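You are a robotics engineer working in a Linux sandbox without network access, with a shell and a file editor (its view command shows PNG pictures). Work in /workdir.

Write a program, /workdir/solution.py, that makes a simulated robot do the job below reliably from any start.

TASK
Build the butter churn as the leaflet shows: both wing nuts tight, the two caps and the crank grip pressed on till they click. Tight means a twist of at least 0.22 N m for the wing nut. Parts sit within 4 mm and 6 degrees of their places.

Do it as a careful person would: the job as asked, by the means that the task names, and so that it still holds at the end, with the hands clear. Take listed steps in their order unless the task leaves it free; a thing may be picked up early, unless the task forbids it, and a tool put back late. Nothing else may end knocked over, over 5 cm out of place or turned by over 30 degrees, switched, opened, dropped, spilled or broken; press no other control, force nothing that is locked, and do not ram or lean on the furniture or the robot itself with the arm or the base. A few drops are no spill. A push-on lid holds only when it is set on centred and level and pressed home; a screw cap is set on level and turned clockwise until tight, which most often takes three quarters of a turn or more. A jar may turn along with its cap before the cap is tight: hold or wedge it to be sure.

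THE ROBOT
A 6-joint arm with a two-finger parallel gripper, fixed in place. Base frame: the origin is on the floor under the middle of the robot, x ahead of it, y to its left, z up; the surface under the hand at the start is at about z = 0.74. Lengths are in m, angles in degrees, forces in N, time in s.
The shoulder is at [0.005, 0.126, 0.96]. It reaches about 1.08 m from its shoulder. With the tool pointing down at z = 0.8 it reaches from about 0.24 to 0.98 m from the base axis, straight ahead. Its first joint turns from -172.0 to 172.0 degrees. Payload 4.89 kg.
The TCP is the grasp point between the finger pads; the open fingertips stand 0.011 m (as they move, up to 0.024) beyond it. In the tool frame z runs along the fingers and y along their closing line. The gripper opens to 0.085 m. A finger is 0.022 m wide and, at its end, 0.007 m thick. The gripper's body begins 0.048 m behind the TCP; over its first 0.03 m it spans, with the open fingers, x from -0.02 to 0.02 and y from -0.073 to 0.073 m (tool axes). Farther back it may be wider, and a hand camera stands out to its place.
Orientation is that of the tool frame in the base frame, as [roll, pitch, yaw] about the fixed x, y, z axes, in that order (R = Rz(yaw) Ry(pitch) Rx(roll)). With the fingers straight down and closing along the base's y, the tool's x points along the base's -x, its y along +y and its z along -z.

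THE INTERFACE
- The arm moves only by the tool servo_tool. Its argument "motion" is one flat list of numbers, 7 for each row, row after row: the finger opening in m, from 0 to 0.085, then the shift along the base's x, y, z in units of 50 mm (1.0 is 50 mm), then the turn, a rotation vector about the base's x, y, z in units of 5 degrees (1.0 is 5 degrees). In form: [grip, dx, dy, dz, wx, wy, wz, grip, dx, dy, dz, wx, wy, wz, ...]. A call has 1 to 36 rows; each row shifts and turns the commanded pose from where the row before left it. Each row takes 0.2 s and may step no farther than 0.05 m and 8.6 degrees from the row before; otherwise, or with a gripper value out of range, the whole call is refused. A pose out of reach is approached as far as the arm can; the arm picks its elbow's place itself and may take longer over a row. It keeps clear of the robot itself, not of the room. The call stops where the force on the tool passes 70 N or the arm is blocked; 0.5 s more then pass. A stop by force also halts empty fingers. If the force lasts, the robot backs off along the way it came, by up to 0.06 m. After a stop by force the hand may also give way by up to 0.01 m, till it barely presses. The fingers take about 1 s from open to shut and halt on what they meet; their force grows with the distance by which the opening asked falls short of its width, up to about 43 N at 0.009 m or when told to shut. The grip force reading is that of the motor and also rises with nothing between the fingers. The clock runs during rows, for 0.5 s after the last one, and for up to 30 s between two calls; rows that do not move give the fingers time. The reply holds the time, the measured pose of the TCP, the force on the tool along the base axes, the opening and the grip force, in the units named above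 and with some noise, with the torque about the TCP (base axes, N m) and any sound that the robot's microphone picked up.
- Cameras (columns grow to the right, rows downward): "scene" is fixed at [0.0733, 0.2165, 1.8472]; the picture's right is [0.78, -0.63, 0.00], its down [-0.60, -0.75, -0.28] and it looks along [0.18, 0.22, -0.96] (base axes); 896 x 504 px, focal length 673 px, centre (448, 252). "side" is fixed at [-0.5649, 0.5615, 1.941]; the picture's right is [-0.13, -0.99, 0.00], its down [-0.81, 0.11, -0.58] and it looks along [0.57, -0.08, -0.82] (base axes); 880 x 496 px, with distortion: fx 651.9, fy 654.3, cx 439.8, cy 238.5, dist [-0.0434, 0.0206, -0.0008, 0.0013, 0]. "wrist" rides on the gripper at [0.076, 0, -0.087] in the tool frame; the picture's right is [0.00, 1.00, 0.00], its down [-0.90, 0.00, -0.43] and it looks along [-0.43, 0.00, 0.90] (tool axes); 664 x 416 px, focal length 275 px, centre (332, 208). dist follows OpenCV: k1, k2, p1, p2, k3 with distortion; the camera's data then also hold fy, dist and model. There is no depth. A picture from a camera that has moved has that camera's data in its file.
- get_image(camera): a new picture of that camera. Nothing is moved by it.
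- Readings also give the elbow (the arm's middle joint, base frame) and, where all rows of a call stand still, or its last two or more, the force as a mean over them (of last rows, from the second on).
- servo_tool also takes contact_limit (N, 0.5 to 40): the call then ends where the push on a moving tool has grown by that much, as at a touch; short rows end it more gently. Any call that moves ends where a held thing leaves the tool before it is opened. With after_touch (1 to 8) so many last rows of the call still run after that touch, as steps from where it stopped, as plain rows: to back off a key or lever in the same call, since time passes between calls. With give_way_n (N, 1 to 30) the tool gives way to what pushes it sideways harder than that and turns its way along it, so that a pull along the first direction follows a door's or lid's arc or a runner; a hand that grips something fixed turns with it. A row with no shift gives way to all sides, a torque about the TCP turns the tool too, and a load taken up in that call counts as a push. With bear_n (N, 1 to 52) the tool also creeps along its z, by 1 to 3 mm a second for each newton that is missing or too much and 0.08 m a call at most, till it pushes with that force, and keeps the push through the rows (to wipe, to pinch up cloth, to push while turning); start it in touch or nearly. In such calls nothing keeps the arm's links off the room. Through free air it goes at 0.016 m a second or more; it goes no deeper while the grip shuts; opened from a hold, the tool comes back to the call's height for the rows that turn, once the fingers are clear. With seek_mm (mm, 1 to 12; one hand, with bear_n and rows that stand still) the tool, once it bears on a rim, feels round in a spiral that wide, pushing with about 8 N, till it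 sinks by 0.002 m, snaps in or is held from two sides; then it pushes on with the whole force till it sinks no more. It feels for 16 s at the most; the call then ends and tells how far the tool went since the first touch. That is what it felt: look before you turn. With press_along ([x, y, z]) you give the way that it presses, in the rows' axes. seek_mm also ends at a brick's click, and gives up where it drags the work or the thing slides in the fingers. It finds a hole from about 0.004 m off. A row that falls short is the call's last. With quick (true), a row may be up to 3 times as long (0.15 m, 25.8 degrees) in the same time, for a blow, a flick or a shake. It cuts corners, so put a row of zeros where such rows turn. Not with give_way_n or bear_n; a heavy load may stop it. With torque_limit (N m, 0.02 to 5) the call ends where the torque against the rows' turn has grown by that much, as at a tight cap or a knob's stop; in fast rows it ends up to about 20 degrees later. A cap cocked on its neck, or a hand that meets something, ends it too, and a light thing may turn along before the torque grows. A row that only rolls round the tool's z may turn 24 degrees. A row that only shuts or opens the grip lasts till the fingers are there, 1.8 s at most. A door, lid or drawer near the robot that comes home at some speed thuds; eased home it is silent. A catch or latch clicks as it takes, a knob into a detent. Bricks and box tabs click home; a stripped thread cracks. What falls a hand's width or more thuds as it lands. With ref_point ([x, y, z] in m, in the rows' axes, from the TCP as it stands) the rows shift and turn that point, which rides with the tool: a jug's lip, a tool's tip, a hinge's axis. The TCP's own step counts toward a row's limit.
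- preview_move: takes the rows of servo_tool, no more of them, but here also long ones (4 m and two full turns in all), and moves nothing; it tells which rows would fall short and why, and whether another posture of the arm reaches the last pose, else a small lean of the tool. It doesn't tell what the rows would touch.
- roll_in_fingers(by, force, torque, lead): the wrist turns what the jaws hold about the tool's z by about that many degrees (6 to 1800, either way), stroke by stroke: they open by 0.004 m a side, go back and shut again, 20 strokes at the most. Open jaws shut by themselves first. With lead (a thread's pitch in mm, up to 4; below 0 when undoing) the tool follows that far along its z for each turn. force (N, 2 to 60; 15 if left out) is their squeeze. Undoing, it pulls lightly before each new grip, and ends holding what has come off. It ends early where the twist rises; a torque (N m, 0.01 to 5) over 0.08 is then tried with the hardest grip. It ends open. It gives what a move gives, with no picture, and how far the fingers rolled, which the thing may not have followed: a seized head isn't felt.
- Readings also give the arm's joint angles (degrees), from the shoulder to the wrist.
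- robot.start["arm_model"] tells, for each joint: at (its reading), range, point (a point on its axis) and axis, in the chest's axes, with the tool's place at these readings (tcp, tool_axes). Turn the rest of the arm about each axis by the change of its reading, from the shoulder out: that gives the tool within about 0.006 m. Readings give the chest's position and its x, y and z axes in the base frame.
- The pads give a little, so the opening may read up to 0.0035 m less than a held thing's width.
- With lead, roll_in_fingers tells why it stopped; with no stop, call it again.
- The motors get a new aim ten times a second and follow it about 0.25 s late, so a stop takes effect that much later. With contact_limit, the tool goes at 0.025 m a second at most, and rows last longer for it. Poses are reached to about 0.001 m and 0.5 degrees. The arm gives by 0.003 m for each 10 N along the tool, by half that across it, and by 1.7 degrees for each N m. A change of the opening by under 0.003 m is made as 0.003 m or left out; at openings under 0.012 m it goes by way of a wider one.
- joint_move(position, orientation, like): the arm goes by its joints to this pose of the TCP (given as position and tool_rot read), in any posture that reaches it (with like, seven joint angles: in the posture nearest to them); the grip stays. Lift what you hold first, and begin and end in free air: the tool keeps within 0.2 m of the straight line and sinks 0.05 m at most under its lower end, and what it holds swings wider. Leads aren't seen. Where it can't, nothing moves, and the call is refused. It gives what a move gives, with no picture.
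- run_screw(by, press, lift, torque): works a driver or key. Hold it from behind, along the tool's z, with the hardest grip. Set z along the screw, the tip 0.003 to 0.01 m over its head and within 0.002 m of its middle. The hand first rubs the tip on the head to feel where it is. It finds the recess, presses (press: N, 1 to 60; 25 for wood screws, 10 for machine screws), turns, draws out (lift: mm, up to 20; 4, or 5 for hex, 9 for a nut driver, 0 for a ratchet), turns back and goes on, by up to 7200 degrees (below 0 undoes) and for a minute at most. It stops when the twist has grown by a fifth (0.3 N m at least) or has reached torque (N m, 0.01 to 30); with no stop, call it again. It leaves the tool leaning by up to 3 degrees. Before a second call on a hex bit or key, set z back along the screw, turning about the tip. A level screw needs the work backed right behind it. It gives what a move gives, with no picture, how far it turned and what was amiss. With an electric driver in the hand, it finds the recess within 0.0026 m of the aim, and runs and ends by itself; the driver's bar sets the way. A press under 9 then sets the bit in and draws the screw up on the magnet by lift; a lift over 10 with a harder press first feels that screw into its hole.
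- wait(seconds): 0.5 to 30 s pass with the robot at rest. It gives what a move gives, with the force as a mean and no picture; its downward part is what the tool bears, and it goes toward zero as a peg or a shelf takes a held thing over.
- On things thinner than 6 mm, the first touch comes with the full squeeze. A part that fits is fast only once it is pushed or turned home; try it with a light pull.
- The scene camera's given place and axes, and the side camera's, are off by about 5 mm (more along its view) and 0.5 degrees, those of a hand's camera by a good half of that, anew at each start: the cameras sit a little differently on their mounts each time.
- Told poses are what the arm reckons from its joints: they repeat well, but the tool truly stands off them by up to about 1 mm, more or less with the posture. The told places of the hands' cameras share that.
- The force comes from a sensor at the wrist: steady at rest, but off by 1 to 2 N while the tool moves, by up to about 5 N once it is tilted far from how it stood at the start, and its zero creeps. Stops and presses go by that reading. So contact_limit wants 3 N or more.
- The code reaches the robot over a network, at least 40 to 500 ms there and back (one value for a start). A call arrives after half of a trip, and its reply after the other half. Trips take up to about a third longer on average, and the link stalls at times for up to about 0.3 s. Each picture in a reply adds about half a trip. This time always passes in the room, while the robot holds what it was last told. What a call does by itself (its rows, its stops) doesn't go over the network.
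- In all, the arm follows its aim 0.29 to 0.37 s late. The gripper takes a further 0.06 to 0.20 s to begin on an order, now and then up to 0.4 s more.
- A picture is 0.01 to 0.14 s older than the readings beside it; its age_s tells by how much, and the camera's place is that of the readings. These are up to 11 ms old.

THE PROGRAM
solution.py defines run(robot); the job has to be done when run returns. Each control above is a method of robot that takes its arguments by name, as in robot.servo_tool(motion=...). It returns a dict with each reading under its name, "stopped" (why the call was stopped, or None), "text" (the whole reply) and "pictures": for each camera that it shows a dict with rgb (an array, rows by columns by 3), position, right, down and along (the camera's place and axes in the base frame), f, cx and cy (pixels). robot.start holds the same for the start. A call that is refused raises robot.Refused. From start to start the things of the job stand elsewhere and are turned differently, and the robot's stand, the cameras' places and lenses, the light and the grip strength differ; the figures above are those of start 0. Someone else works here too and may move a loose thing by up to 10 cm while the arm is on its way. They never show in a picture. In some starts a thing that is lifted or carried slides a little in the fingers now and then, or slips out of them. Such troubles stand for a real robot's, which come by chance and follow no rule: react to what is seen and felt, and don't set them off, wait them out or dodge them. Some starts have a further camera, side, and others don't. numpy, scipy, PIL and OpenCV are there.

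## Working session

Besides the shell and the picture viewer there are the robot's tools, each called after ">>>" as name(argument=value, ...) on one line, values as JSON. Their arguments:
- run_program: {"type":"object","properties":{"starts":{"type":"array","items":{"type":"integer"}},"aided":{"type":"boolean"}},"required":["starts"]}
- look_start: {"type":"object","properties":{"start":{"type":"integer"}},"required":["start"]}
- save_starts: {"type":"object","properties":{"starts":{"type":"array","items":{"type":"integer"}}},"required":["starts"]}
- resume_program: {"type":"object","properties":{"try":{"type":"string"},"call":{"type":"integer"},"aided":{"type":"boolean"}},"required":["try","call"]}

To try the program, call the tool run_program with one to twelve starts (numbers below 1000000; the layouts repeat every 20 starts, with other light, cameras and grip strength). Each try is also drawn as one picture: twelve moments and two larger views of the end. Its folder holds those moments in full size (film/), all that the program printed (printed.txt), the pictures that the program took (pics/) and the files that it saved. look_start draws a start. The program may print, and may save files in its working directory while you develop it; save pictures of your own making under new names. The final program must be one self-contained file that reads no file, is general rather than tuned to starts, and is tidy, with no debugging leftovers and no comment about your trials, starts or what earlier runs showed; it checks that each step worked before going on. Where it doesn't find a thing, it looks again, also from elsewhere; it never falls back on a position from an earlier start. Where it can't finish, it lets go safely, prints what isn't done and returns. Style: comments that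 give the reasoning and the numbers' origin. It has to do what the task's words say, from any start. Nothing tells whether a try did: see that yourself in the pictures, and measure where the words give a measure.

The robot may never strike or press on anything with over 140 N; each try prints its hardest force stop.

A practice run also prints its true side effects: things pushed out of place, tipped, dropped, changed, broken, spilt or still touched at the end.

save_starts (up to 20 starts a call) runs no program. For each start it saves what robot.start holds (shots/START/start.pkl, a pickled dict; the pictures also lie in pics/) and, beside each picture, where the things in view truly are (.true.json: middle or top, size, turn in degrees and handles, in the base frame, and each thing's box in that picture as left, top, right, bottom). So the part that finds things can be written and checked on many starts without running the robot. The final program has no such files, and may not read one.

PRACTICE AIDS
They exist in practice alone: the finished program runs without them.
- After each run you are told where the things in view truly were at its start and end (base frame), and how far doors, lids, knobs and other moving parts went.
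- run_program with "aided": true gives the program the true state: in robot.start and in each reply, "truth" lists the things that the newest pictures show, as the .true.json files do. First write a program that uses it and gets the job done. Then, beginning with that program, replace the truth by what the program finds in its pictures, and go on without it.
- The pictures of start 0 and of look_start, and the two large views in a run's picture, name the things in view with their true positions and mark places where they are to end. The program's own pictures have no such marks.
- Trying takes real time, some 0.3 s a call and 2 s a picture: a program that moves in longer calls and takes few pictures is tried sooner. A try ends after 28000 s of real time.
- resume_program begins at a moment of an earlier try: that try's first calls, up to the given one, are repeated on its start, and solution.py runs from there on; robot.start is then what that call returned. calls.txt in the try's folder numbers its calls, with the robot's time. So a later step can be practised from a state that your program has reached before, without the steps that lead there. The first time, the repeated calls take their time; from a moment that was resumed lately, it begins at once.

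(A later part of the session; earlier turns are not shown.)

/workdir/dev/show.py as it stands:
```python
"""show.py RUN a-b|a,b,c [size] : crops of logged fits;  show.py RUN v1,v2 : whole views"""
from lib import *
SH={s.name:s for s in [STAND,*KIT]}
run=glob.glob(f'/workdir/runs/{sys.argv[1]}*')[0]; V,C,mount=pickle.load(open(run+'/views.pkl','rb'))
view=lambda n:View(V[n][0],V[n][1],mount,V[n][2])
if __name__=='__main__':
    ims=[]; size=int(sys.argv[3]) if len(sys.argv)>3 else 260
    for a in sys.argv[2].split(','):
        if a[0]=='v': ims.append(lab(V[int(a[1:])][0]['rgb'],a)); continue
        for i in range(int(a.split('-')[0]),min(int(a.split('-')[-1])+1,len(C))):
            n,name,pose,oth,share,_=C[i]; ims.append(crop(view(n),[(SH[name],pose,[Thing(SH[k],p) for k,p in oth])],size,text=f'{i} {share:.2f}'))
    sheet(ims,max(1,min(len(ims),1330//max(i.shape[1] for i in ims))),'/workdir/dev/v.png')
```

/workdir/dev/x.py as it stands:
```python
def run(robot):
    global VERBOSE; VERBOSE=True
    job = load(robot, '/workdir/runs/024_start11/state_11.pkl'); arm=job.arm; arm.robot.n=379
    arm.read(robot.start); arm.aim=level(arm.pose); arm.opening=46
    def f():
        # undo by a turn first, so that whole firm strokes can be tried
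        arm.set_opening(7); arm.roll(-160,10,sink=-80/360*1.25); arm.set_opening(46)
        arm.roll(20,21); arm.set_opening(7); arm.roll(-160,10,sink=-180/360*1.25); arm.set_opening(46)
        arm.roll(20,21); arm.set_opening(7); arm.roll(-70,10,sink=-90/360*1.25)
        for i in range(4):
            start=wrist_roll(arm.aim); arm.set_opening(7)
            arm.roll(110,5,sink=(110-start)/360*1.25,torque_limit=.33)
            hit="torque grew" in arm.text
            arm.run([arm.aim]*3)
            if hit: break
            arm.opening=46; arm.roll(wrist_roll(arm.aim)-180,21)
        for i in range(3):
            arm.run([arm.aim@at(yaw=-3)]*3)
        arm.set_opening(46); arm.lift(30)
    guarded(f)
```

```bash
cd /workdir; awk '/##### pot/,0' runs/031_start15/log.txt | cut -c1-210 | head -30; cd dev; python show.py 031_start15 v17,v18,v19,v20
```

```text
##### pot
  12 find pot v[17] 0.63 [182.82 947.6  744.34   0.    -0.    -0.  ] d [-0.07  0.09 -0.03 -0.   -0.    0.  ]
  13 pick pot v[17, 18] 0.57 [182.99 946.85 744.45   0.    -0.     0.  ] d [ 0.17 -0.75  0.11  0.   -0.    0.  ]
  14 pick pot v[18] 0.58 [182.98 946.81 744.36   0.    -0.     0.  ] d [-0.02 -0.04 -0.09  0.   -0.    0.  ]
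   #50 servo {'contact_limit': 6} [237.4 932.2 843.7] yaw 74.9 F [1.3, 0.7, 1.6] T [-0.15, 0.2, 0.08] w 19.6 0.0 
   short pick 0.4 [-0.17 -0.03]
  15 check_hold pot v[19] 0.08 [-33.78  54.8  -94.13 -19.17   4.38 -75.03] d [-0.02 -1.7  -0.81  0.07 -0.71 -0.11]
  16 check_hold pot v[19] 0.15 [ -30.12   58.9  -105.7   -16.84    6.58  -74.56] d [  3.64   2.4  -12.37   2.4    1.49   0.35]
  17 check_hold pot v[20] 0.15 [-33.55  56.62 -92.73 -18.64   5.93 -74.75] d [0.21 0.12 0.6  0.6  0.84 0.17]
  18 check_hold pot v[20] 0.25 [ -30.17   58.85 -105.15  -17.32    6.89  -74.53] d [  3.59   2.35 -11.82   1.92   1.8    0.38]
  19 line_up stand v[20] 0.70 [355.55 587.78 739.82  -0.    -0.   -34.83] d [0.5  0.15 0.11 0.   0.   0.1 ]
   #58 servo {'contact_limit': 8} [354.8 530.2 886.7] yaw 0.3 F [-0.4, 0.5, -2.1] T [-0.04, 0.07, 0.02] w 4.3 33.3 ['stopped in row 4: TOUCH']
!! The pot: the hand met something on its way down.
  20 check_hold pot v[21] 0.18 [-33.89  56.25 -92.48 -18.88   5.56 -74.82] d [-0.14 -0.25  0.85  0.35  0.47  0.09]
  21 check_hold pot v[21] 0.25 [ -31.09   57.94 -104.78  -17.39    6.66  -74.57] d [  2.67   1.44 -11.45   1.85   1.58   0.34]
  22 line_up stand v[21] 0.72 [355.67 587.87 739.92  -0.    -0.   -34.83] d [0.11 0.09 0.09 0.   0.   0.01]
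   #65 servo {'contact_limit': 8} [355.5 531.3 887.1] yaw -0.2 F [0.2, 0.5, -1.9] T [-0.08, 0.11, 0.02] w 4.3 33.2 ['stopped in row 4: TOUCH']
!! The pot: the hand met something on its way down.
  23 check_hold pot v[22] 0.20 [-34.45  56.19 -92.83 -19.16   5.56 -74.84] d [-0.69 -0.31  0.5   0.08  0.47  0.08]
  24 check_hold pot v[22] 0.26 [ -31.76   57.38 -104.89  -17.97    6.41  -74.64] d [  2.     0.88 -11.56   1.27   1.32   0.28]
  25 line_up stand v[22] 0.71 [355.62 588.06 740.02  -0.    -0.   -34.81] d [-0.04  0.2   0.1   0.   -0.    0.02]
   #72 servo {'contact_limit': 8} [355.1 531.1 886.9] yaw 0.2 F [-0.9, -0.1, -1.9] T [0.0, -0.12, 0.02] w 4.3 33.4 ['stopped in row 4: TOUCH']
!! The pot: the hand met something on its way down.
  26 check_hold pot v[23] 0.19 [-34.54  56.28 -92.72 -19.19   5.66 -74.82] d [-0.79 -0.22  0.6   0.05  0.58  0.1 ]
  27 check_hold pot v[23] 0.27 [ -31.79   57.5  -104.73  -17.97    6.52  -74.62] d [  1.97   1.   -11.4    1.27   1.44   0.29]
  28 line_up stand v[23] 0.72 [355.73 587.86 740.13  -0.    -0.   -34.82] d [ 0.11 -0.21  0.11  0.    0.   -0.01]
   #79 servo {'contact_limit': 8} [355.7 530.8 887.3] yaw 0.1 F [-0.7, 0.3, -1.8] T [-0.07, -0.02, 0.02] w 4.3 32.7 ['stopped in row 4: TOUCH']
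!! The pot: the hand met something on its way down.
  29 check_hold pot v[24] 0.20 [-33.81  56.21 -92.91 -18.86   5.48 -74.84] d [-0.05 -0.29  0.42  0.38  0.39  0.08]
  30 check_hold pot v[24] 0.24 [ -32.17   57.99 -104.72  -18.13    6.89  -74.57] d [  1.59   1.49 -11.4    1.11   1.8    0.35]
```

View /workdir/dev/v.png

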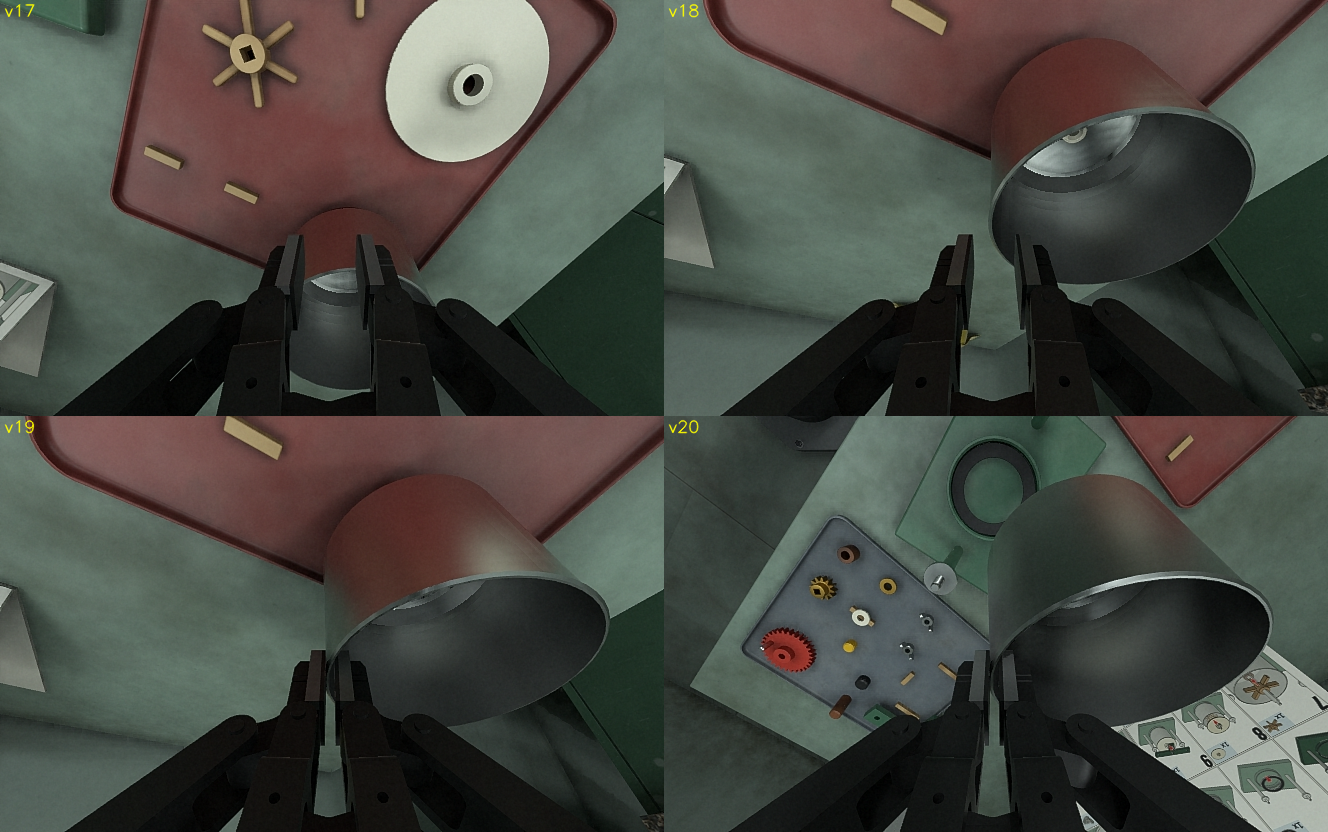

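```bash
cd /workdir; ls; ls src dev; wc -l src/*; cat dev/build.sh
```

```text
__pycache__
dev
pics
runs
shots
solution.py
src
start0
dev:
base.py
build.sh
debug.py
dry.py
e0.py
e1.py
e2.py
e3.py
ed.py
full.py
hand.pkl
lib.py
m1.py
m2.py
m3.py
m4.py
m5.py
m6.py
m7.py
m8.py
m_scene0.png
m_scene1.png
m_wrist0.png
m_wrist1.png
meas.py
mont.py
p1.py
p2.py
sheet.py
show.py
src_024
src_027
stats.py
survey0.py
t.py
t1.py
t2.py
t3.py
t4.py
t5.py
t6.py
t7.py
t8.py
tab.py
v.png
v1.png
v2.png
x.py
x1.py
x2.py
z.py

src:
1_geometry.py
2_shapes.py
3_vision.py
4_arm.py
5_bench.py
6_job.py
   68 src/1_geometry.py
  168 src/2_shapes.py
  268 src/3_vision.py
  145 src/4_arm.py
  178 src/5_bench.py
  540 src/6_job.py
 1367 total
#!/bin/sh
# build.sh [x.py]: solution.py from src/, with the dev hooks and a driver appended when one is named
cd /workdir; if [ -n "$1" ]; then cat src/[0-9]_*.py dev/debug.py "$1" > solution.py; else cat src/[0-9]_*.py > solution.py; fi; python3 -m py_compile solution.py
```

```bash
cd /workdir; cat src/5_bench.py src/6_job.py | head -700
```

```text
# ------------------------------------------------------------------------------------------- bench

TABLE = 740.0
SURVEY_HEIGHT = 1025.0   # of the TCP: the open fingertips pass 9 over the leaflet, the tallest thing on the table
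KIT = [POT, LID, SEAT, BRIDGE, WHEEL, DASHER, DASHER, GEAR, WASHER, BUSH, GRIP, SPACER, AXLE_CAP, SHAFT_CAP,
       NUT, NUT, SHAFT]
ON_STICKS = (SEAT, WASHER, BRIDGE)          # flat parts are laid out on wooden sticks, 8 high, to be gripped
PITCH = {WHEEL: 12, GEAR: 30, DASHER: 60}   # turns by which a part's teeth or blades repeat


class Thing:
    """A part on the bench and where it was last seen."""

    def __init__(self, shape, pose):
        self.shape, self.pose, self.built = shape, pose, False

    def covers(self, pose):
        return self.shape.clearance(apply(inv(self.pose), [[*pose[:2, 3], self.pose[2, 3]]]))[0] < 0 \
            or norm((pose - self.pose)[:2, 3]) < min(self.shape.radius, 50)


def identify(shape, pose, views, others):
    """Fits the shape near `pose` to the nearest views. Returns the pose and a score from 0 to 1."""
    middle = apply(pose, [0, 0, shape.height / 2])
    views = sorted((view for view in views if view.shows(view.project(middle))),
                   key=lambda view: norm(view.eye[:2] - middle[:2]))[:4]
    if len(views) < 2:   # only from two places can a thing be told from its picture on the leaflet
        return pose, 0.0
    lean = 6 if shape is BRIDGE else 0   # long enough to lie across a tray's rim
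    rise = 0 if shape is SHAFT else 5    # its upright edges tell nothing of its height
    pose, share = fit(shape, pose, views, (3, 3, rise, lean, lean, 5 if shape.period else 0), others,
                      reaches=(8, 6, 4, 3, 2, 2) if shape.radius > 45 else (4, 3, 2, 2))
    return pose, share * np.sqrt(colour_match(shape, pose, views))


def best_fit(shape, starts, views, spread, others=(), **options):
    """Like fit, from several starting poses. The first start wins unless another is clearly better."""
    spread = np.array(spread) * [1, 1, 1, 1, 1, shape.period != ROUND]
    fits = [fit(shape, pose, views, spread, others, **options) for pose in starts]
    return max(fits, key=lambda result: result[1] + 0.02 * (result is fits[0]))


def with_turns(shape, poses):
    """The poses, each also turned either way: a fit bridges only a third of a tooth, or about 8 degrees."""
    third = min(PITCH.get(shape, 45), 45) / 3
    turns = (0, -third, third) if 0 < shape.period and shape.radius < 45 else (0,)
    return [pose @ at(yaw=turn) for pose in poses for turn in turns]


def true_turn(shape, pose, view):
    """Of the turns in which its teeth or blades look alike, the one whose pin or square hole a view from above shows."""
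    twins = [pose @ at(yaw=turn) for turn in range(0, shape.period, PITCH[shape])]
    if shape is WHEEL:   # the steel pin mirrors the red wheel, but for its top
        top = np.c_[circle(2, 0, CRANK_Y), np.full(72, shape.height)]
        colours = np.array([sample(view.image, view.project(apply(twin, top))).mean(0) for twin in twins])
        return twins[np.argmin(colours[:, 0] / colours.sum(1))]
    hole = Shape("hole", 90, Slab(shape.height, shape.height, diamond(8.1)))
    return max(twins, key=lambda twin: fit(hole, twin, [view], (0.3, 0.3, 0.5, 0, 0, 0.5), reaches=(2, 2))[1])


def leans(pose, view):
    """Poses that the shaft may have: it stands loose in its socket, with its tip up to 16 off either way."""
    upright = level(pose)
    tips = scan(Shape("tip", 90, *SHAFT.slabs[2:]), view, upright[2, 3], upright[:2, 3], 16, count=8)
    turns = [np.degrees(np.cross([0, 0, 1], (tip - upright)[:3, 3])) / SHAFT.height for tip in tips]
    return [frame(upright[:3, 3], turn) @ at(yaw=yaw_of(upright)) for turn in [(0, 0, 0), *turns]]


class Bench:
    """Knows where things are, and moves the hand between them."""

    def __init__(self, robot):
        self.arm = Arm(robot)
        self.things = []
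        self.held, self.in_hand = None, None

    def others(self, thing=None):
        """What may be in the way of `thing`, the part in the fingers included."""
        if self.held:
            self.held.pose = self.arm.pose @ self.in_hand
        return [other for other in self.things if other is not thing]

    def safe_height(self, start, end):
        """The lowest TCP height at which the hand and its load pass over everything between two places."""
        hang, girth = finger_length(self.arm.width), 60.0
        if self.held:
            hang = max(hang, -self.in_hand[2, 3]) + self.held.shape.radius * np.sin(np.radians(tilt_of(self.in_hand)))
            girth = max(girth, norm(self.in_hand[:2, 3]) + self.held.shape.radius)
        way, height = np.linspace(start[:2, 3], end[:2, 3], 40), TABLE + 30 + hang
        for thing in self.others(self.held):
            gap = norm(way - thing.pose[:2, 3], axis=1).min() - thing.shape.radius
            top = thing.pose[2, 3] + thing.shape.height + 15
            # The camera stands out to 110 from the fingers, but no lower than 50 above the TCP.
            height = max(height, top + hang if gap < girth + 10 else top - 50 if gap < 120 else 0)
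        return height

    def travel(self, goal):
        """Up, across and down to `goal`; where the hand dips in between things, it feels its way."""
        start = self.arm.aim
        height = max(self.safe_height(start, goal), start[2, 3], goal[2, 3])
        corners = [within_reach(at(z=height - pose[2, 3]) @ pose) for pose in (start, goal) if pose[2, 3] < height - 1]
        dip = max(self.safe_height(goal, goal) - 12 - goal[2, 3], 0)
        self.arm.move(*corners, at(z=dip) @ goal)
        if dip and self.arm.run(path(self.arm.aim, goal, 4) + [goal], contact_limit=8):
            raise Trouble("the hand met something on its way down")

    def rise(self):
        """Straight up until the hand and its load are above all that stands there."""
        self.arm.lift(max(self.safe_height(self.arm.aim, self.arm.aim) - self.arm.aim[2, 3], 0), pace=20)

    def survey(self, places, heading):
        """Pictures from high above these places."""
        views, height = [], SURVEY_HEIGHT
        if self.held:
            height -= self.in_hand[2, 3]
        else:
            self.arm.opening = OPEN
        for place in places:
            self.travel(within_reach(at(*place[:2], height, heading)))
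            views.append(self.arm.look())
            for slab in self.held.shape.slabs if self.held else ():
                views[-1].cover(apply(self.arm.pose @ self.in_hand,
                                      [(*xy, z) for xy in slab.loops[0] for z in (slab.bottom, slab.top)]))
        return views

    def spot(self, shape, views, searched):
        """Looks for a loose part of this shape, not yet known, in the `searched` ones of the views."""
        base = TABLE + (10 if shape in ON_STICKS else 4 if shape in KIT else 0)   # a tray's floor is 4 thick
        lowest = TABLE - (4 if shape in KIT else 15)   # the stand is sought before the camera is calibrated
        known, tried = self.others(self.held), []
        best, best_score = None, 0.42   # true parts score 0.5 to 0.9, look-alikes under 0.4
        for view in searched:
            for pose in scan(shape, view, base, view.hand[:2, 3], 230, count=4):
                if any(thing.covers(pose) for thing in known) or any(norm(pose - old) < 2 for old in tried):
                    continue
                tried.append(pose)
                pose, score = identify(shape, pose, views, known)
                if score > best_score and lowest < pose[2, 3] < TABLE + 35:
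                    best, best_score = pose, score
        if best is None:
            return None
        self.things.append(Thing(shape, best))
        return self.things[-1]

    def search(self, shape, around):
        """Looks for a part from above `around`, then from ever farther off."""
        views = []
        for distance, count in ((40, 2), (200, 6), (400, 12)):
            for angle in bearing(around) + 90 + np.arange(count) * 360 / count:
                place = around[:2] + distance * towards(angle)
                views += self.survey([place], bearing(place))
                thing = len(views) > 1 and self.spot(shape, views, views[-2:])
                if thing:
                    return thing, views
        raise Trouble(f"the {shape.name} is nowhere to be seen")

    def take_stock(self):
        """Finds the stand and the parts beside it, and calibrates the camera on the way."""
        # The scene camera was put up to watch the work, so the search begins where it points.
        scene = self.arm.robot.start["pictures"]["scene"]
        eye, along = 1000 * np.array(scene["position"]), np.array(scene["along"])
        self.arm.lift(max(SURVEY_HEIGHT - self.arm.pose[2, 3], 0))
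        stand, views = self.search(STAND, eye + along * (TABLE - eye[2]) / along[2])
        # The stand looks the same from both sides; its y axis is taken to point away from the robot.
        if abs(wrap(yaw_of(stand.pose) + 90 - bearing(stand.pose[:2, 3]))) > 90:
            stand.pose = stand.pose @ at(yaw=180)
        stand.built = True
        # One view covers about 400 x 300; these overlap, so that all within an arm's length is seen twice.
        places = [(side * x, y, 0) for side in (-1, 1) for x, y in ((210, -130), (380, -90), (380, 130), (210, 110))[::-side]]
        sides = self.survey(apply(stand.pose, places), yaw_of(stand.pose) + 90)
        views += sides
        self.arm.mount = calibrate(views)
        for view in views:
            view.mount = self.arm.mount
        stand.pose, _ = identify(STAND, stand.pose, views, ())
        for shape in KIT:
            self.spot(shape, views, sides)

# --------------------------------------------------------------------------------------------- job

def at_headings(headings):
    return [at(yaw=heading) for heading in headings]


def by_wall(radius, lean=0):
    """Holds with one finger inside a ring's wall and one outside. A hand that leans back reaches farther."""
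    return [hold @ frame((0, -radius, 0), (0, -lean, 0)) for hold in at_headings(range(0, 360, 15))]


ANY_WAY = at_headings(range(0, 360, 15))
ON_FLATS = at_headings(np.arange(22.5, 360, 45))   # hubs feel eight-sided, and turn if taken off their flats


class Step:
    """One part's way from the tray to its seat.

    seat:    the part it ends on, and where its origin then is in that part's frame
    peg:     likewise for what its underside meets first on the way down
    width:   what the pads close on
    tips:    the fingertips' height above the part's underside
    holds:   the poses in which the hand may take it, in the part's frame and but for their height
    heading: the hand's best heading at the seat, in the stand's frame (90 is away from the robot)
    play:    how well it has to be lined up with its peg
    rest:    how far above its seat it stops until it is pressed or screwed home
    """

    def __init__(self, shape, seat, peg, width, tips, holds=ANY_WAY, heading=90, play=0.35, rest=0.0):
        self.shape, self.seat, self.peg, self.width, self.tips = shape, seat, peg, width, tips
        self.holds, self.heading, self.play, self.rest = holds, heading, play, rest


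SHAFT_TIP = (SHAFT, (0, 0, 173))
AXLE_TIP = (BRIDGE, (0, AXLE_Y, 50))
RING_TOP = (STAND, (0, 0, 36))
# The leaflet's order. Headings 5 and 35 take the hand past the posts; 160 leaves the wrist room to turn a nut.
STEPS = [
    Step(SEAT, (STAND, (0, 0, 24)), RING_TOP, 15, 1.5, by_wall(42.9), heading=5, play=0.8),
    Step(POT, (STAND, (0, 0, 29)), RING_TOP, 4, 75, by_wall(56.5) + by_wall(56.5, 20), heading=35, play=0.6),
    Step(SHAFT, (POT, (0, 0, 3.5)), (POT, (0, 0, 17.3)), 8, 128, at_headings((45, 135, 225, 315)), heading=45),
    Step(DASHER, (POT, (0, 0, 25)), SHAFT_TIP, 23, 13, ON_FLATS),
    Step(SPACER, (POT, (0, 0, 45)), SHAFT_TIP, 22, 10),
    Step(DASHER, (POT, (0, 0, 65)), SHAFT_TIP, 23, 13, ON_FLATS),
    Step(LID, (POT, (0, 0, 99)), SHAFT_TIP, 28.5, 12),
    Step(BRIDGE, (STAND, (0, 0, 156)), (STAND, (0, 0, 206)), 32, 2,   # the shaft is the first it meets
         [at(x, yaw=heading) for x in (-30, 30) for heading in (0, 180)]),
    Step(WASHER, (BRIDGE, (0, AXLE_Y, 12)), AXLE_TIP, 26, -4),
    Step(BUSH, (BRIDGE, (0, 0, 4)), SHAFT_TIP, 23, 7.5, rest=7),
    *(Step(NUT, (STAND, (x, 0, 168)), (STAND, (x, 0, 179.5)), 17, 3, at_headings((-22.5, 157.5)), heading=160, rest=7.2)
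      for x in (POST_X, -POST_X)),
    Step(GEAR, (BRIDGE, (0, 0, 16)), SHAFT_TIP, 19, 13.5, ON_FLATS),
    Step(WHEEL, (BRIDGE, (0, AXLE_Y, 16)), AXLE_TIP, 26, 13.5, ON_FLATS),
    Step(AXLE_CAP, (BRIDGE, (0, AXLE_Y, 40)), AXLE_TIP, 22, 3, rest=1.8),
    Step(SHAFT_CAP, (SHAFT, (0, 0, 163.5)), SHAFT_TIP, 17, 3, rest=1.3),
    Step(GRIP, (WHEEL, (0, CRANK_Y, 12)), (WHEEL, (0, CRANK_Y, 34.3)), 19, 17, rest=1.8),
]
CLICKING = (AXLE_CAP, SHAFT_CAP, GRIP)
TIGHT = 0.33       # N m: the 0.22 asked for, with room for the thread's own drag (0.03) and the sensor's noise
STROKE_END = 110   # the last joint's angle at which a stroke on a nut ends, 60 short of its stop
PAST_WINGS = 46    # the opening at which the fingers turn freely round a nut's wings (span 33)
RISING_FORCES = (10, 17, 24, 31, 38, 45, 52, 52)   # push fits take 5 to 45 N; the robot presses with 52 at most
SEEN = 0.35        # share of a part's edges; it gets 0.45 to 0.9 where it is, and under 0.3 where it isn't


def hand_points(opening):
    """Points all over the hand, its camera behind and the box on its front, in the hand frame."""
    blocks = [*hand_blocks(opening), *np.array([[(-105, -20, 60), (-20, 20, 70)], [(-40, -40, 80), (40, 40, 85)],
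                                                [(30, -22, 76), (58, 22, 80)]])]
    return np.vstack([np.stack(np.meshgrid(*(np.linspace(a, b, int((b - a) / 7) + 2) for a, b in zip(low, high))),
                               -1).reshape(-1, 3) for low, high in blocks])


def clutter(hand, width, thing, view):
    """The share of the ground under the shutting fingers where the view shows a stick, a rim or another part."""
    top = TABLE + 12   # of the sticks
    if hand[2, 3] - finger_length(width) > top + 0.5:
        return 0.0
    ground = apply(hand, [(x, side * (width / 2 + y), top - hand[2, 3])
                          for x in range(-14, 15, 2) for y in range(1, 18, 2) for side in (-1, 1)])
    into, pixels = inv(thing.pose), view.project(ground)
    bare = ~thing.shape.hides(apply(into, ground), apply(into, view.eye), 2.5)
    around = sample(view.image, pixels[:, None] + 2.5 * towards(np.arange(0, 360, 60)).T)
    # Grain and soft shadows make a contrast of under 0.15.
    contrast = norm(np.ptp(around, axis=1), axis=1) / (norm(around.mean(1), axis=1) + 20)
    wood = likeness(sample(view.image, pixels), WOOD) > 0.6
    return np.mean(view.shows(pixels) * (bare * np.clip((contrast - 0.15) / 0.2, 0, 1) + wood)) / 2


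class Job(Bench):
< truncated lines 269-436 >
...= inv(hold)[1, 3]   # the pads have centred it
        if not self.holding(step):
            raise Trouble("the fingers have missed it")
        self.tried_headings.pop()
        arm.lift(25, pace=10)
        self.check_hold(step, arm.look())

    # ---- building in

    def hover(self, step):
        """The hand's pose with the part 7 above its peg, and its square hole turned like the shaft."""
        peg = self.spot_on(step.peg)
        off = wrap(yaw_of(self.built(SHAFT).pose) - yaw_of(peg), 90) if step.shape in (DASHER, GEAR) else 0
        return peg @ at(z=7, yaw=off) @ inv(self.spot_on(step.seat)) @ self.seated_hand(step, self.in_hand)

    def line_up(self, step):
        arm, host = self.arm, self.built(step.peg[0])
        # The shaft stands loose in its socket: its foot stays, but it leans and turns.
        spread = np.array((0.3, 0.3, 0, 1.5, 1.5, 3) if host.shape is SHAFT else (1, 1, 0.2, 0, 0, 0.3 + (host.shape is WHEEL)))
        free = host.shape is SHAFT and not any(thing.shape is LID and thing.built for thing in self.things)
        for attempt in range(2):
            peg, heading = self.spot_on(step.peg)[:3, 3], yaw_of(self.seated_hand(step, self.in_hand))
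            if step.shape is BRIDGE:   # it would hide the stand from straight above, and its arm hides one side
                views = [self.overlook(peg, heading, POST_X + 10, -70 * self.in_hand[1, 1])]
            else:                      # a slanted view shows a free shaft's lean
                views = [self.overlook(peg, heading, aside=aside) for aside in ((40, 0) if free else (0,))]
            self.check_hold(step, views[-1])
            if self.measure(host, views, spread, leans(host.pose, views[-1]) if free else ()) or attempt:
                break
            self.find_stand_again()
        for _ in range(3):
            self.travel(self.hover(step))
            view = arm.look()
            if self.check_hold(step, view) < 1.5:
                break
        # Part and peg in one picture: what is wrong with the camera is now wrong with both alike.
        host.pose, _ = fit(host.shape, host.pose, [view], spread / 4, self.others(host), reaches=(3, 2, 2))
        arm.settle(self.hover(step), self.in_hand[:3, 3], step.play)

    def lower(self, step):
        """Feels the part down onto its seat, or as far as the hand can follow it."""
        arm = self.arm
        goal = at(z=step.rest) @ self.seated_hand(step, self.in_hand)
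        if step.peg is SHAFT_TIP:   # the shaft's tip must stay 4 below the palm; the part slides down the rest
            goal[2, 3] = max(goal[2, 3], self.spot_on(SHAFT_TIP)[2, 3] - 44)
        # The fingertips must stay above the seat, and the outer one can't follow the rubber seat into the stand's ring.
        floor = self.spot_on(RING_TOP if step.shape is SEAT else step.seat)[2, 3]
        goal[2, 3] = max(goal[2, 3], floor + finger_length(step.width) + 0.7)
        if step.rest:               # it has to be felt to touch, so that it stands firmly
            goal[2, 3] -= 1.5
        # Straight down for the first 20 of the peg; only then over to the seat's own place and turn.
        down, over = (goal - arm.aim)[2, 3], (goal - arm.aim)[:2, 3]
        if down > -33:
            ways = [at(z=down)]
        elif norm(over) < 2.5:
            ways = [at(z=-27)]
        else:   # a leaning shaft is stood upright by its round tip, before the square meets the hole
            ways = [at(z=-13), at(*over, -14), at(*over, -27)]
        # A part that catches stops 6 or more short. How far the shaft hangs below the fingers is the least sure.
        slack = 6 if step.shape is SHAFT else 4.5 if step.rest else 2.5
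        for target in [way @ arm.aim for way in ways] + ([goal] if down <= -33 else []):
            for tries in range(-4 if step.shape in CLICKING else 0, 3):
                short = arm.feel(target, 5)
                if short < slack:
                    break
                if tries == 2 or not self.holding(step):
                    raise Trouble("it won't go onto its seat")
                if tries < 0:   # shaft and wheel turn at the lightest rub, so the part is first only set on anew
                    arm.settle(at(*0.5 * towards(90 * tries), short + 3) @ target, self.in_hand[:3, 3], step.play)
                else:
                    self.coax(step, sway=1 + tries)

    def coax(self, step, sway):
        """Bears on a part that has caught with about 5 N (1.7 deep), and circles and twists it by `sway`."""
        middle = at(*apply(self.arm.aim, self.in_hand[:3, 3]))
        twist = 3.5 * sway * (step.shape in PITCH)
        ways = [at(*sway * towards(angle), -1.7, twist * np.sin(np.radians(2 * angle))) for angle in range(0, 360, 30)]
        ways += ways[::-1] + [at(z=-1.7)] * 2   # there and back, or the shaft is rolled round in its bush
        self.arm.run([middle @ way @ inv(middle) @ self.arm.aim for way in ways])

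    def let_go(self, step):
        """Opens the hand; the part now counts as built in. A nut is first started on its thread (1.25 a turn)."""
        arm, seat = self.arm, self.seat(step)
        if step.shape is NUT:
            arm.run([at(z=-1) @ arm.aim] * 2)
            sink = (STROKE_END - wrist_roll(arm.aim)) / 360 * 1.25
            arm.roll(STROKE_END, 8, self.in_hand[:3, 3], sink, torque_limit=TIGHT)
        elif step.shape is GEAR:   # ever smaller swings leave shaft and dashers in the middle of their play
            middle = at(*apply(arm.aim, self.in_hand[:3, 3]))
            arm.move(*(middle @ at(yaw=turn) @ inv(middle) @ arm.aim for turn in (12, -10, 8, -6, 4, -2, 0)))
        self.placed, self.held = self.held, None
        self.placed.pose, self.placed.built = at(*seat[:3, 3], yaw_of(arm.pose @ self.in_hand)), True
        arm.set_opening(PAST_WINGS if step.shape is NUT else step.width + 10)
        self.rise()

    def take_back(self, reason):
        """The part that was let go is not on its seat after all, and is to be picked up anew."""
        self.placed.built, self.placed = False, None
        raise Trouble(reason)

    def screw_home(self, step):
        """Turns the nut on, half a turn for each grip, until the twist has grown by TIGHT. That takes six turns."""
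        arm, nut, seat = self.arm, self.placed, self.seat(step)

        def stroke_start(hand):   # the nut can be gripped alike after each half turn
            return STROKE_END - 180 + wrap(wrist_roll(hand) - STROKE_END, 180)

        # The hand keeps its height; the arm gives easily by the 0.6 that the nut sinks in a stroke.
        hand = at(*seat[:2, 3], seat[2, 3] + step.tips + finger_length(step.width), yaw_of(nut.pose) - 22.5)
        hand = hand @ at(yaw=wrist_roll(hand) - stroke_start(hand))
        self.travel(hand)
        arm.settle(hand, (0, 0, 0), step.play)
        stops = 0
        for _ in range(20):
            arm.set_opening(step.width - 10)
            if abs(arm.width - step.width) > 3.5:
                break
            # A jolt may end a brisk stroke too; a tight nut also stops a short, slow one after it.
            end, pace = (wrist_roll(arm.aim) + 30, 2.5) if stops else (STROKE_END, 10)
            arm.roll(end, pace, torque_limit=TIGHT)
            nut.pose, arm.opening = at(*seat[:3, 3], yaw_of(arm.pose) + 22.5), PAST_WINGS
            stops = stops + 1 if "torque grew" in arm.text else 0
            if stops == 2:
                arm.set_opening(PAST_WINGS)
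                self.rise()
                return
            arm.roll(stroke_start(arm.aim), 21)
        arm.set_opening(PAST_WINGS)
        nut.pose = at(z=step.rest) @ nut.pose
        self.take_back("it has not taken its thread")

    def press(self, step, forces, clicks=np.inf):
        """Presses on a part with one force after the other, until `clicks` clicks have been heard in all.

        It takes the fingertips, for in the grip the part would slide at about 20 N. On the bush they stand
        astride the shaft's flats; on the crank grip they close towards the axle, so as not to drag the wheel round.
        Returns how far above its seat the part is then felt to be.
        """
        arm = self.arm
        arm.opening, heading = {BUSH: (12.5, 45), GRIP: (0, 180)}.get(step.shape, (0, 90))
        home = self.spot_on(step.seat) @ at(z=step.shape.height + finger_length(arm.opening), yaw=heading)
        arm.run([arm.aim])
        self.travel(at(z=step.rest + 6) @ home)
        arm.feel(at(z=step.rest - 2.5) @ home, 4)
        for force in forces:
            if arm.clicks >= clicks or (arm.pose - home)[2, 3] < -4:
                break
            arm.run([arm.aim] * 5, bear_n=force)
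        proud = (arm.pose - home)[2, 3]
        arm.run([arm.aim] * 4, bear_n=1)
        # As the load leaves the fingers the robot may stop, taking it for a lost part; a plain run shrugs that off.
        arm.run([at(z=height) @ arm.aim for height in (6, 12, 12)])
        self.rise()
        return proud

    def press_home(self, step):
        """The bush, which is silent, gets the full push; the others no more than it takes to make them click."""
        due = [other for other in STEPS[:STEPS.index(step) + 1] if other.shape in CLICKING]
        proud = self.press(step, RISING_FORCES, len(due)) if due else self.press(step, (30, 50, 50))
        if abs(proud) > 3:
            self.placed.pose = at(z=max(proud, 0)) @ self.placed.pose
            self.take_back("it was not felt to go home")
        for earlier in due[:-1]:   # one of them may have popped off again
            if self.arm.clicks < len(due):
                self.press(earlier, RISING_FORCES, len(due))

    def confirm(self, step):
        """Checks in two pictures that the part is on its seat, within the 4 mm and 6 degrees allowed."""
        shape, thing, views = step.shape, self.placed, [self.arm.look()]
        views.append(self.overlook(apply(thing.pose, [0, 0, shape.height]), yaw_of(self.arm.aim), shape.radius))
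        seat = at(*self.seat(step)[:3, 3], yaw_of(thing.pose))
        # The dark gap round the rubber seat makes it look larger, and so higher, than it is.
        spread = (1, 1, 0.1, 0.3, 0.3, 0) if shape is SEAT else (1, 1, 0.5, 0.7, 0.7, 3)
        starts = leans(seat, views[1]) if shape is SHAFT else [at(z=up) @ seat for up in ((0,) if shape is SEAT else (0, 8, 16))]
        pose, share = best_fit(shape, starts, views, spread, self.others(thing))
        if share < SEEN:
            pose, share = best_fit(shape, starts, views[1:], spread, self.others(thing))
        if share < SEEN:
            if not step.rest:   # one that was felt to go home is fast, and must not be pulled at
                self.take_back("it is not seen on its seat")
            return
        turned = shape is WHEEL and abs(wrap(yaw_of(true_turn(shape, pose, views[1])) - yaw_of(self.seat(step)))) > 5
        # The shaft may lean by 6 degrees in its socket, until the lid centres it.
        if turned or norm((pose - seat)[:3, 3]) > 3.5 or tilt_of(pose) > (8 if shape is SHAFT else 5):
            thing.pose = pose
            if step.rest:
                raise Trouble("it is not home yet")
            self.take_back("it sits off its place")
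        thing.pose = pose if shape is SHAFT else at(*pose[:2, 3], seat[2, 3], yaw_of(pose))

    def attempt(self, step):
        """Takes the part on from where the last attempt left it."""
        if not self.held and not self.placed:
            self.pick(step)
        if self.held:
            self.line_up(step)
            self.lower(step)
            self.let_go(step)
        if step.shape is NUT:
            self.screw_home(step)
        elif step.rest:
            self.press_home(step)
        if step.shape not in CLICKING:
            self.confirm(step)

    def recover(self, step):
        """After a trouble: lets the hand go free, and forgets a hold that it no longer has."""
        arm = self.arm
        arm.run([arm.aim] * 2)
        if self.held and not self.holding(step):
            self.held.pose, self.held = self.taken_from, None
        if not self.held:
            arm.set_opening(PAST_WINGS if step.shape is NUT else step.width + 16)
        arm.aim = arm.pose
        self.rise()

    def carry_out(self, step):
        self.placed, self.tried_headings = None, []
        for attempts_left in range(4, -1, -1):
            try:
                return self.attempt(step)
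            except Trouble as trouble:
                print(f"The {step.shape.name}: {trouble}.")
                self.recover(step)
                if not attempts_left:
                    raise Trouble(f"the {step.shape.name} could not be built in") from trouble

    def set_crank(self):
        """Sees that wheel and gear still stand as the leaflet shows them, and if not turns them back by the grip."""
        arm, step, gear, wheel = self.arm, STEPS[-1], self.built(GEAR), self.built(WHEEL)
        crank = Shape("crank", 360, *WHEEL.slabs[:2], *(slab.moved(at(*step.seat[1])) for slab in GRIP.slabs))
        others = [thing for thing in self.things if thing.shape not in (WHEEL, GRIP)]
        home, spread = at(*wheel.pose[:3, 3], yaw_of(self.built(STAND).pose)), (0.7, 0.7, 0.3, 0, 0, 3)
        for tries_left in range(3, -1, -1):
            view = self.overlook(apply(home, [0, 0, WHEEL.height]), yaw_of(home) + 90, WHEEL.radius)
            wheel.pose, share = best_fit(crank, [home @ at(yaw=turn) for turn in range(-20, 21, 4)], [view], spread, others)
            if share < SEEN:
                raise Trouble("the crank can't be made out")
            self.built(GRIP).pose = wheel.pose @ at(*step.seat[1])
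            self.measure(gear, [view], spread, with_turns(GEAR, [gear.pose]))
            off = wrap(yaw_of(wheel.pose) - yaw_of(home))
            if abs(off) < 4 and abs(wrap(yaw_of(gear.pose) - yaw_of(home), PITCH[GEAR])) < 4.5:
                return
            if not tries_left:
                raise Trouble("the crank won't stay in the leaflet's position")
            hand = self.built(GRIP).pose @ at(z=step.tips + finger_length(step.width), yaw=90)
            arm.opening = step.width + 16
            self.travel(hand)
            arm.set_opening(step.width - 4)
            # Rocking through the play centres what follows the wheel: the shaft lags by 7 degrees of it, the gear by 4.5.
            for turn in (7, -7, 4.5, 0):
                arm.move(wheel.pose @ at(yaw=turn - off) @ inv(wheel.pose) @ hand, pace=1)
            arm.set_opening(step.width + 10)
            self.rise()

    def withdraw(self):
        """Puts back what the hand still holds, and takes the hand clear."""
        arm = self.arm
        if self.held:
            back = self.taken_from @ inv(self.in_hand)
            self.travel(at(z=25) @ back)
            arm.feel(back, 5)
            self.held.pose, self.held = self.taken_from, None
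            arm.set_opening(arm.width + 12)
        arm.lift(max(SURVEY_HEIGHT - arm.aim[2, 3], 0))
```

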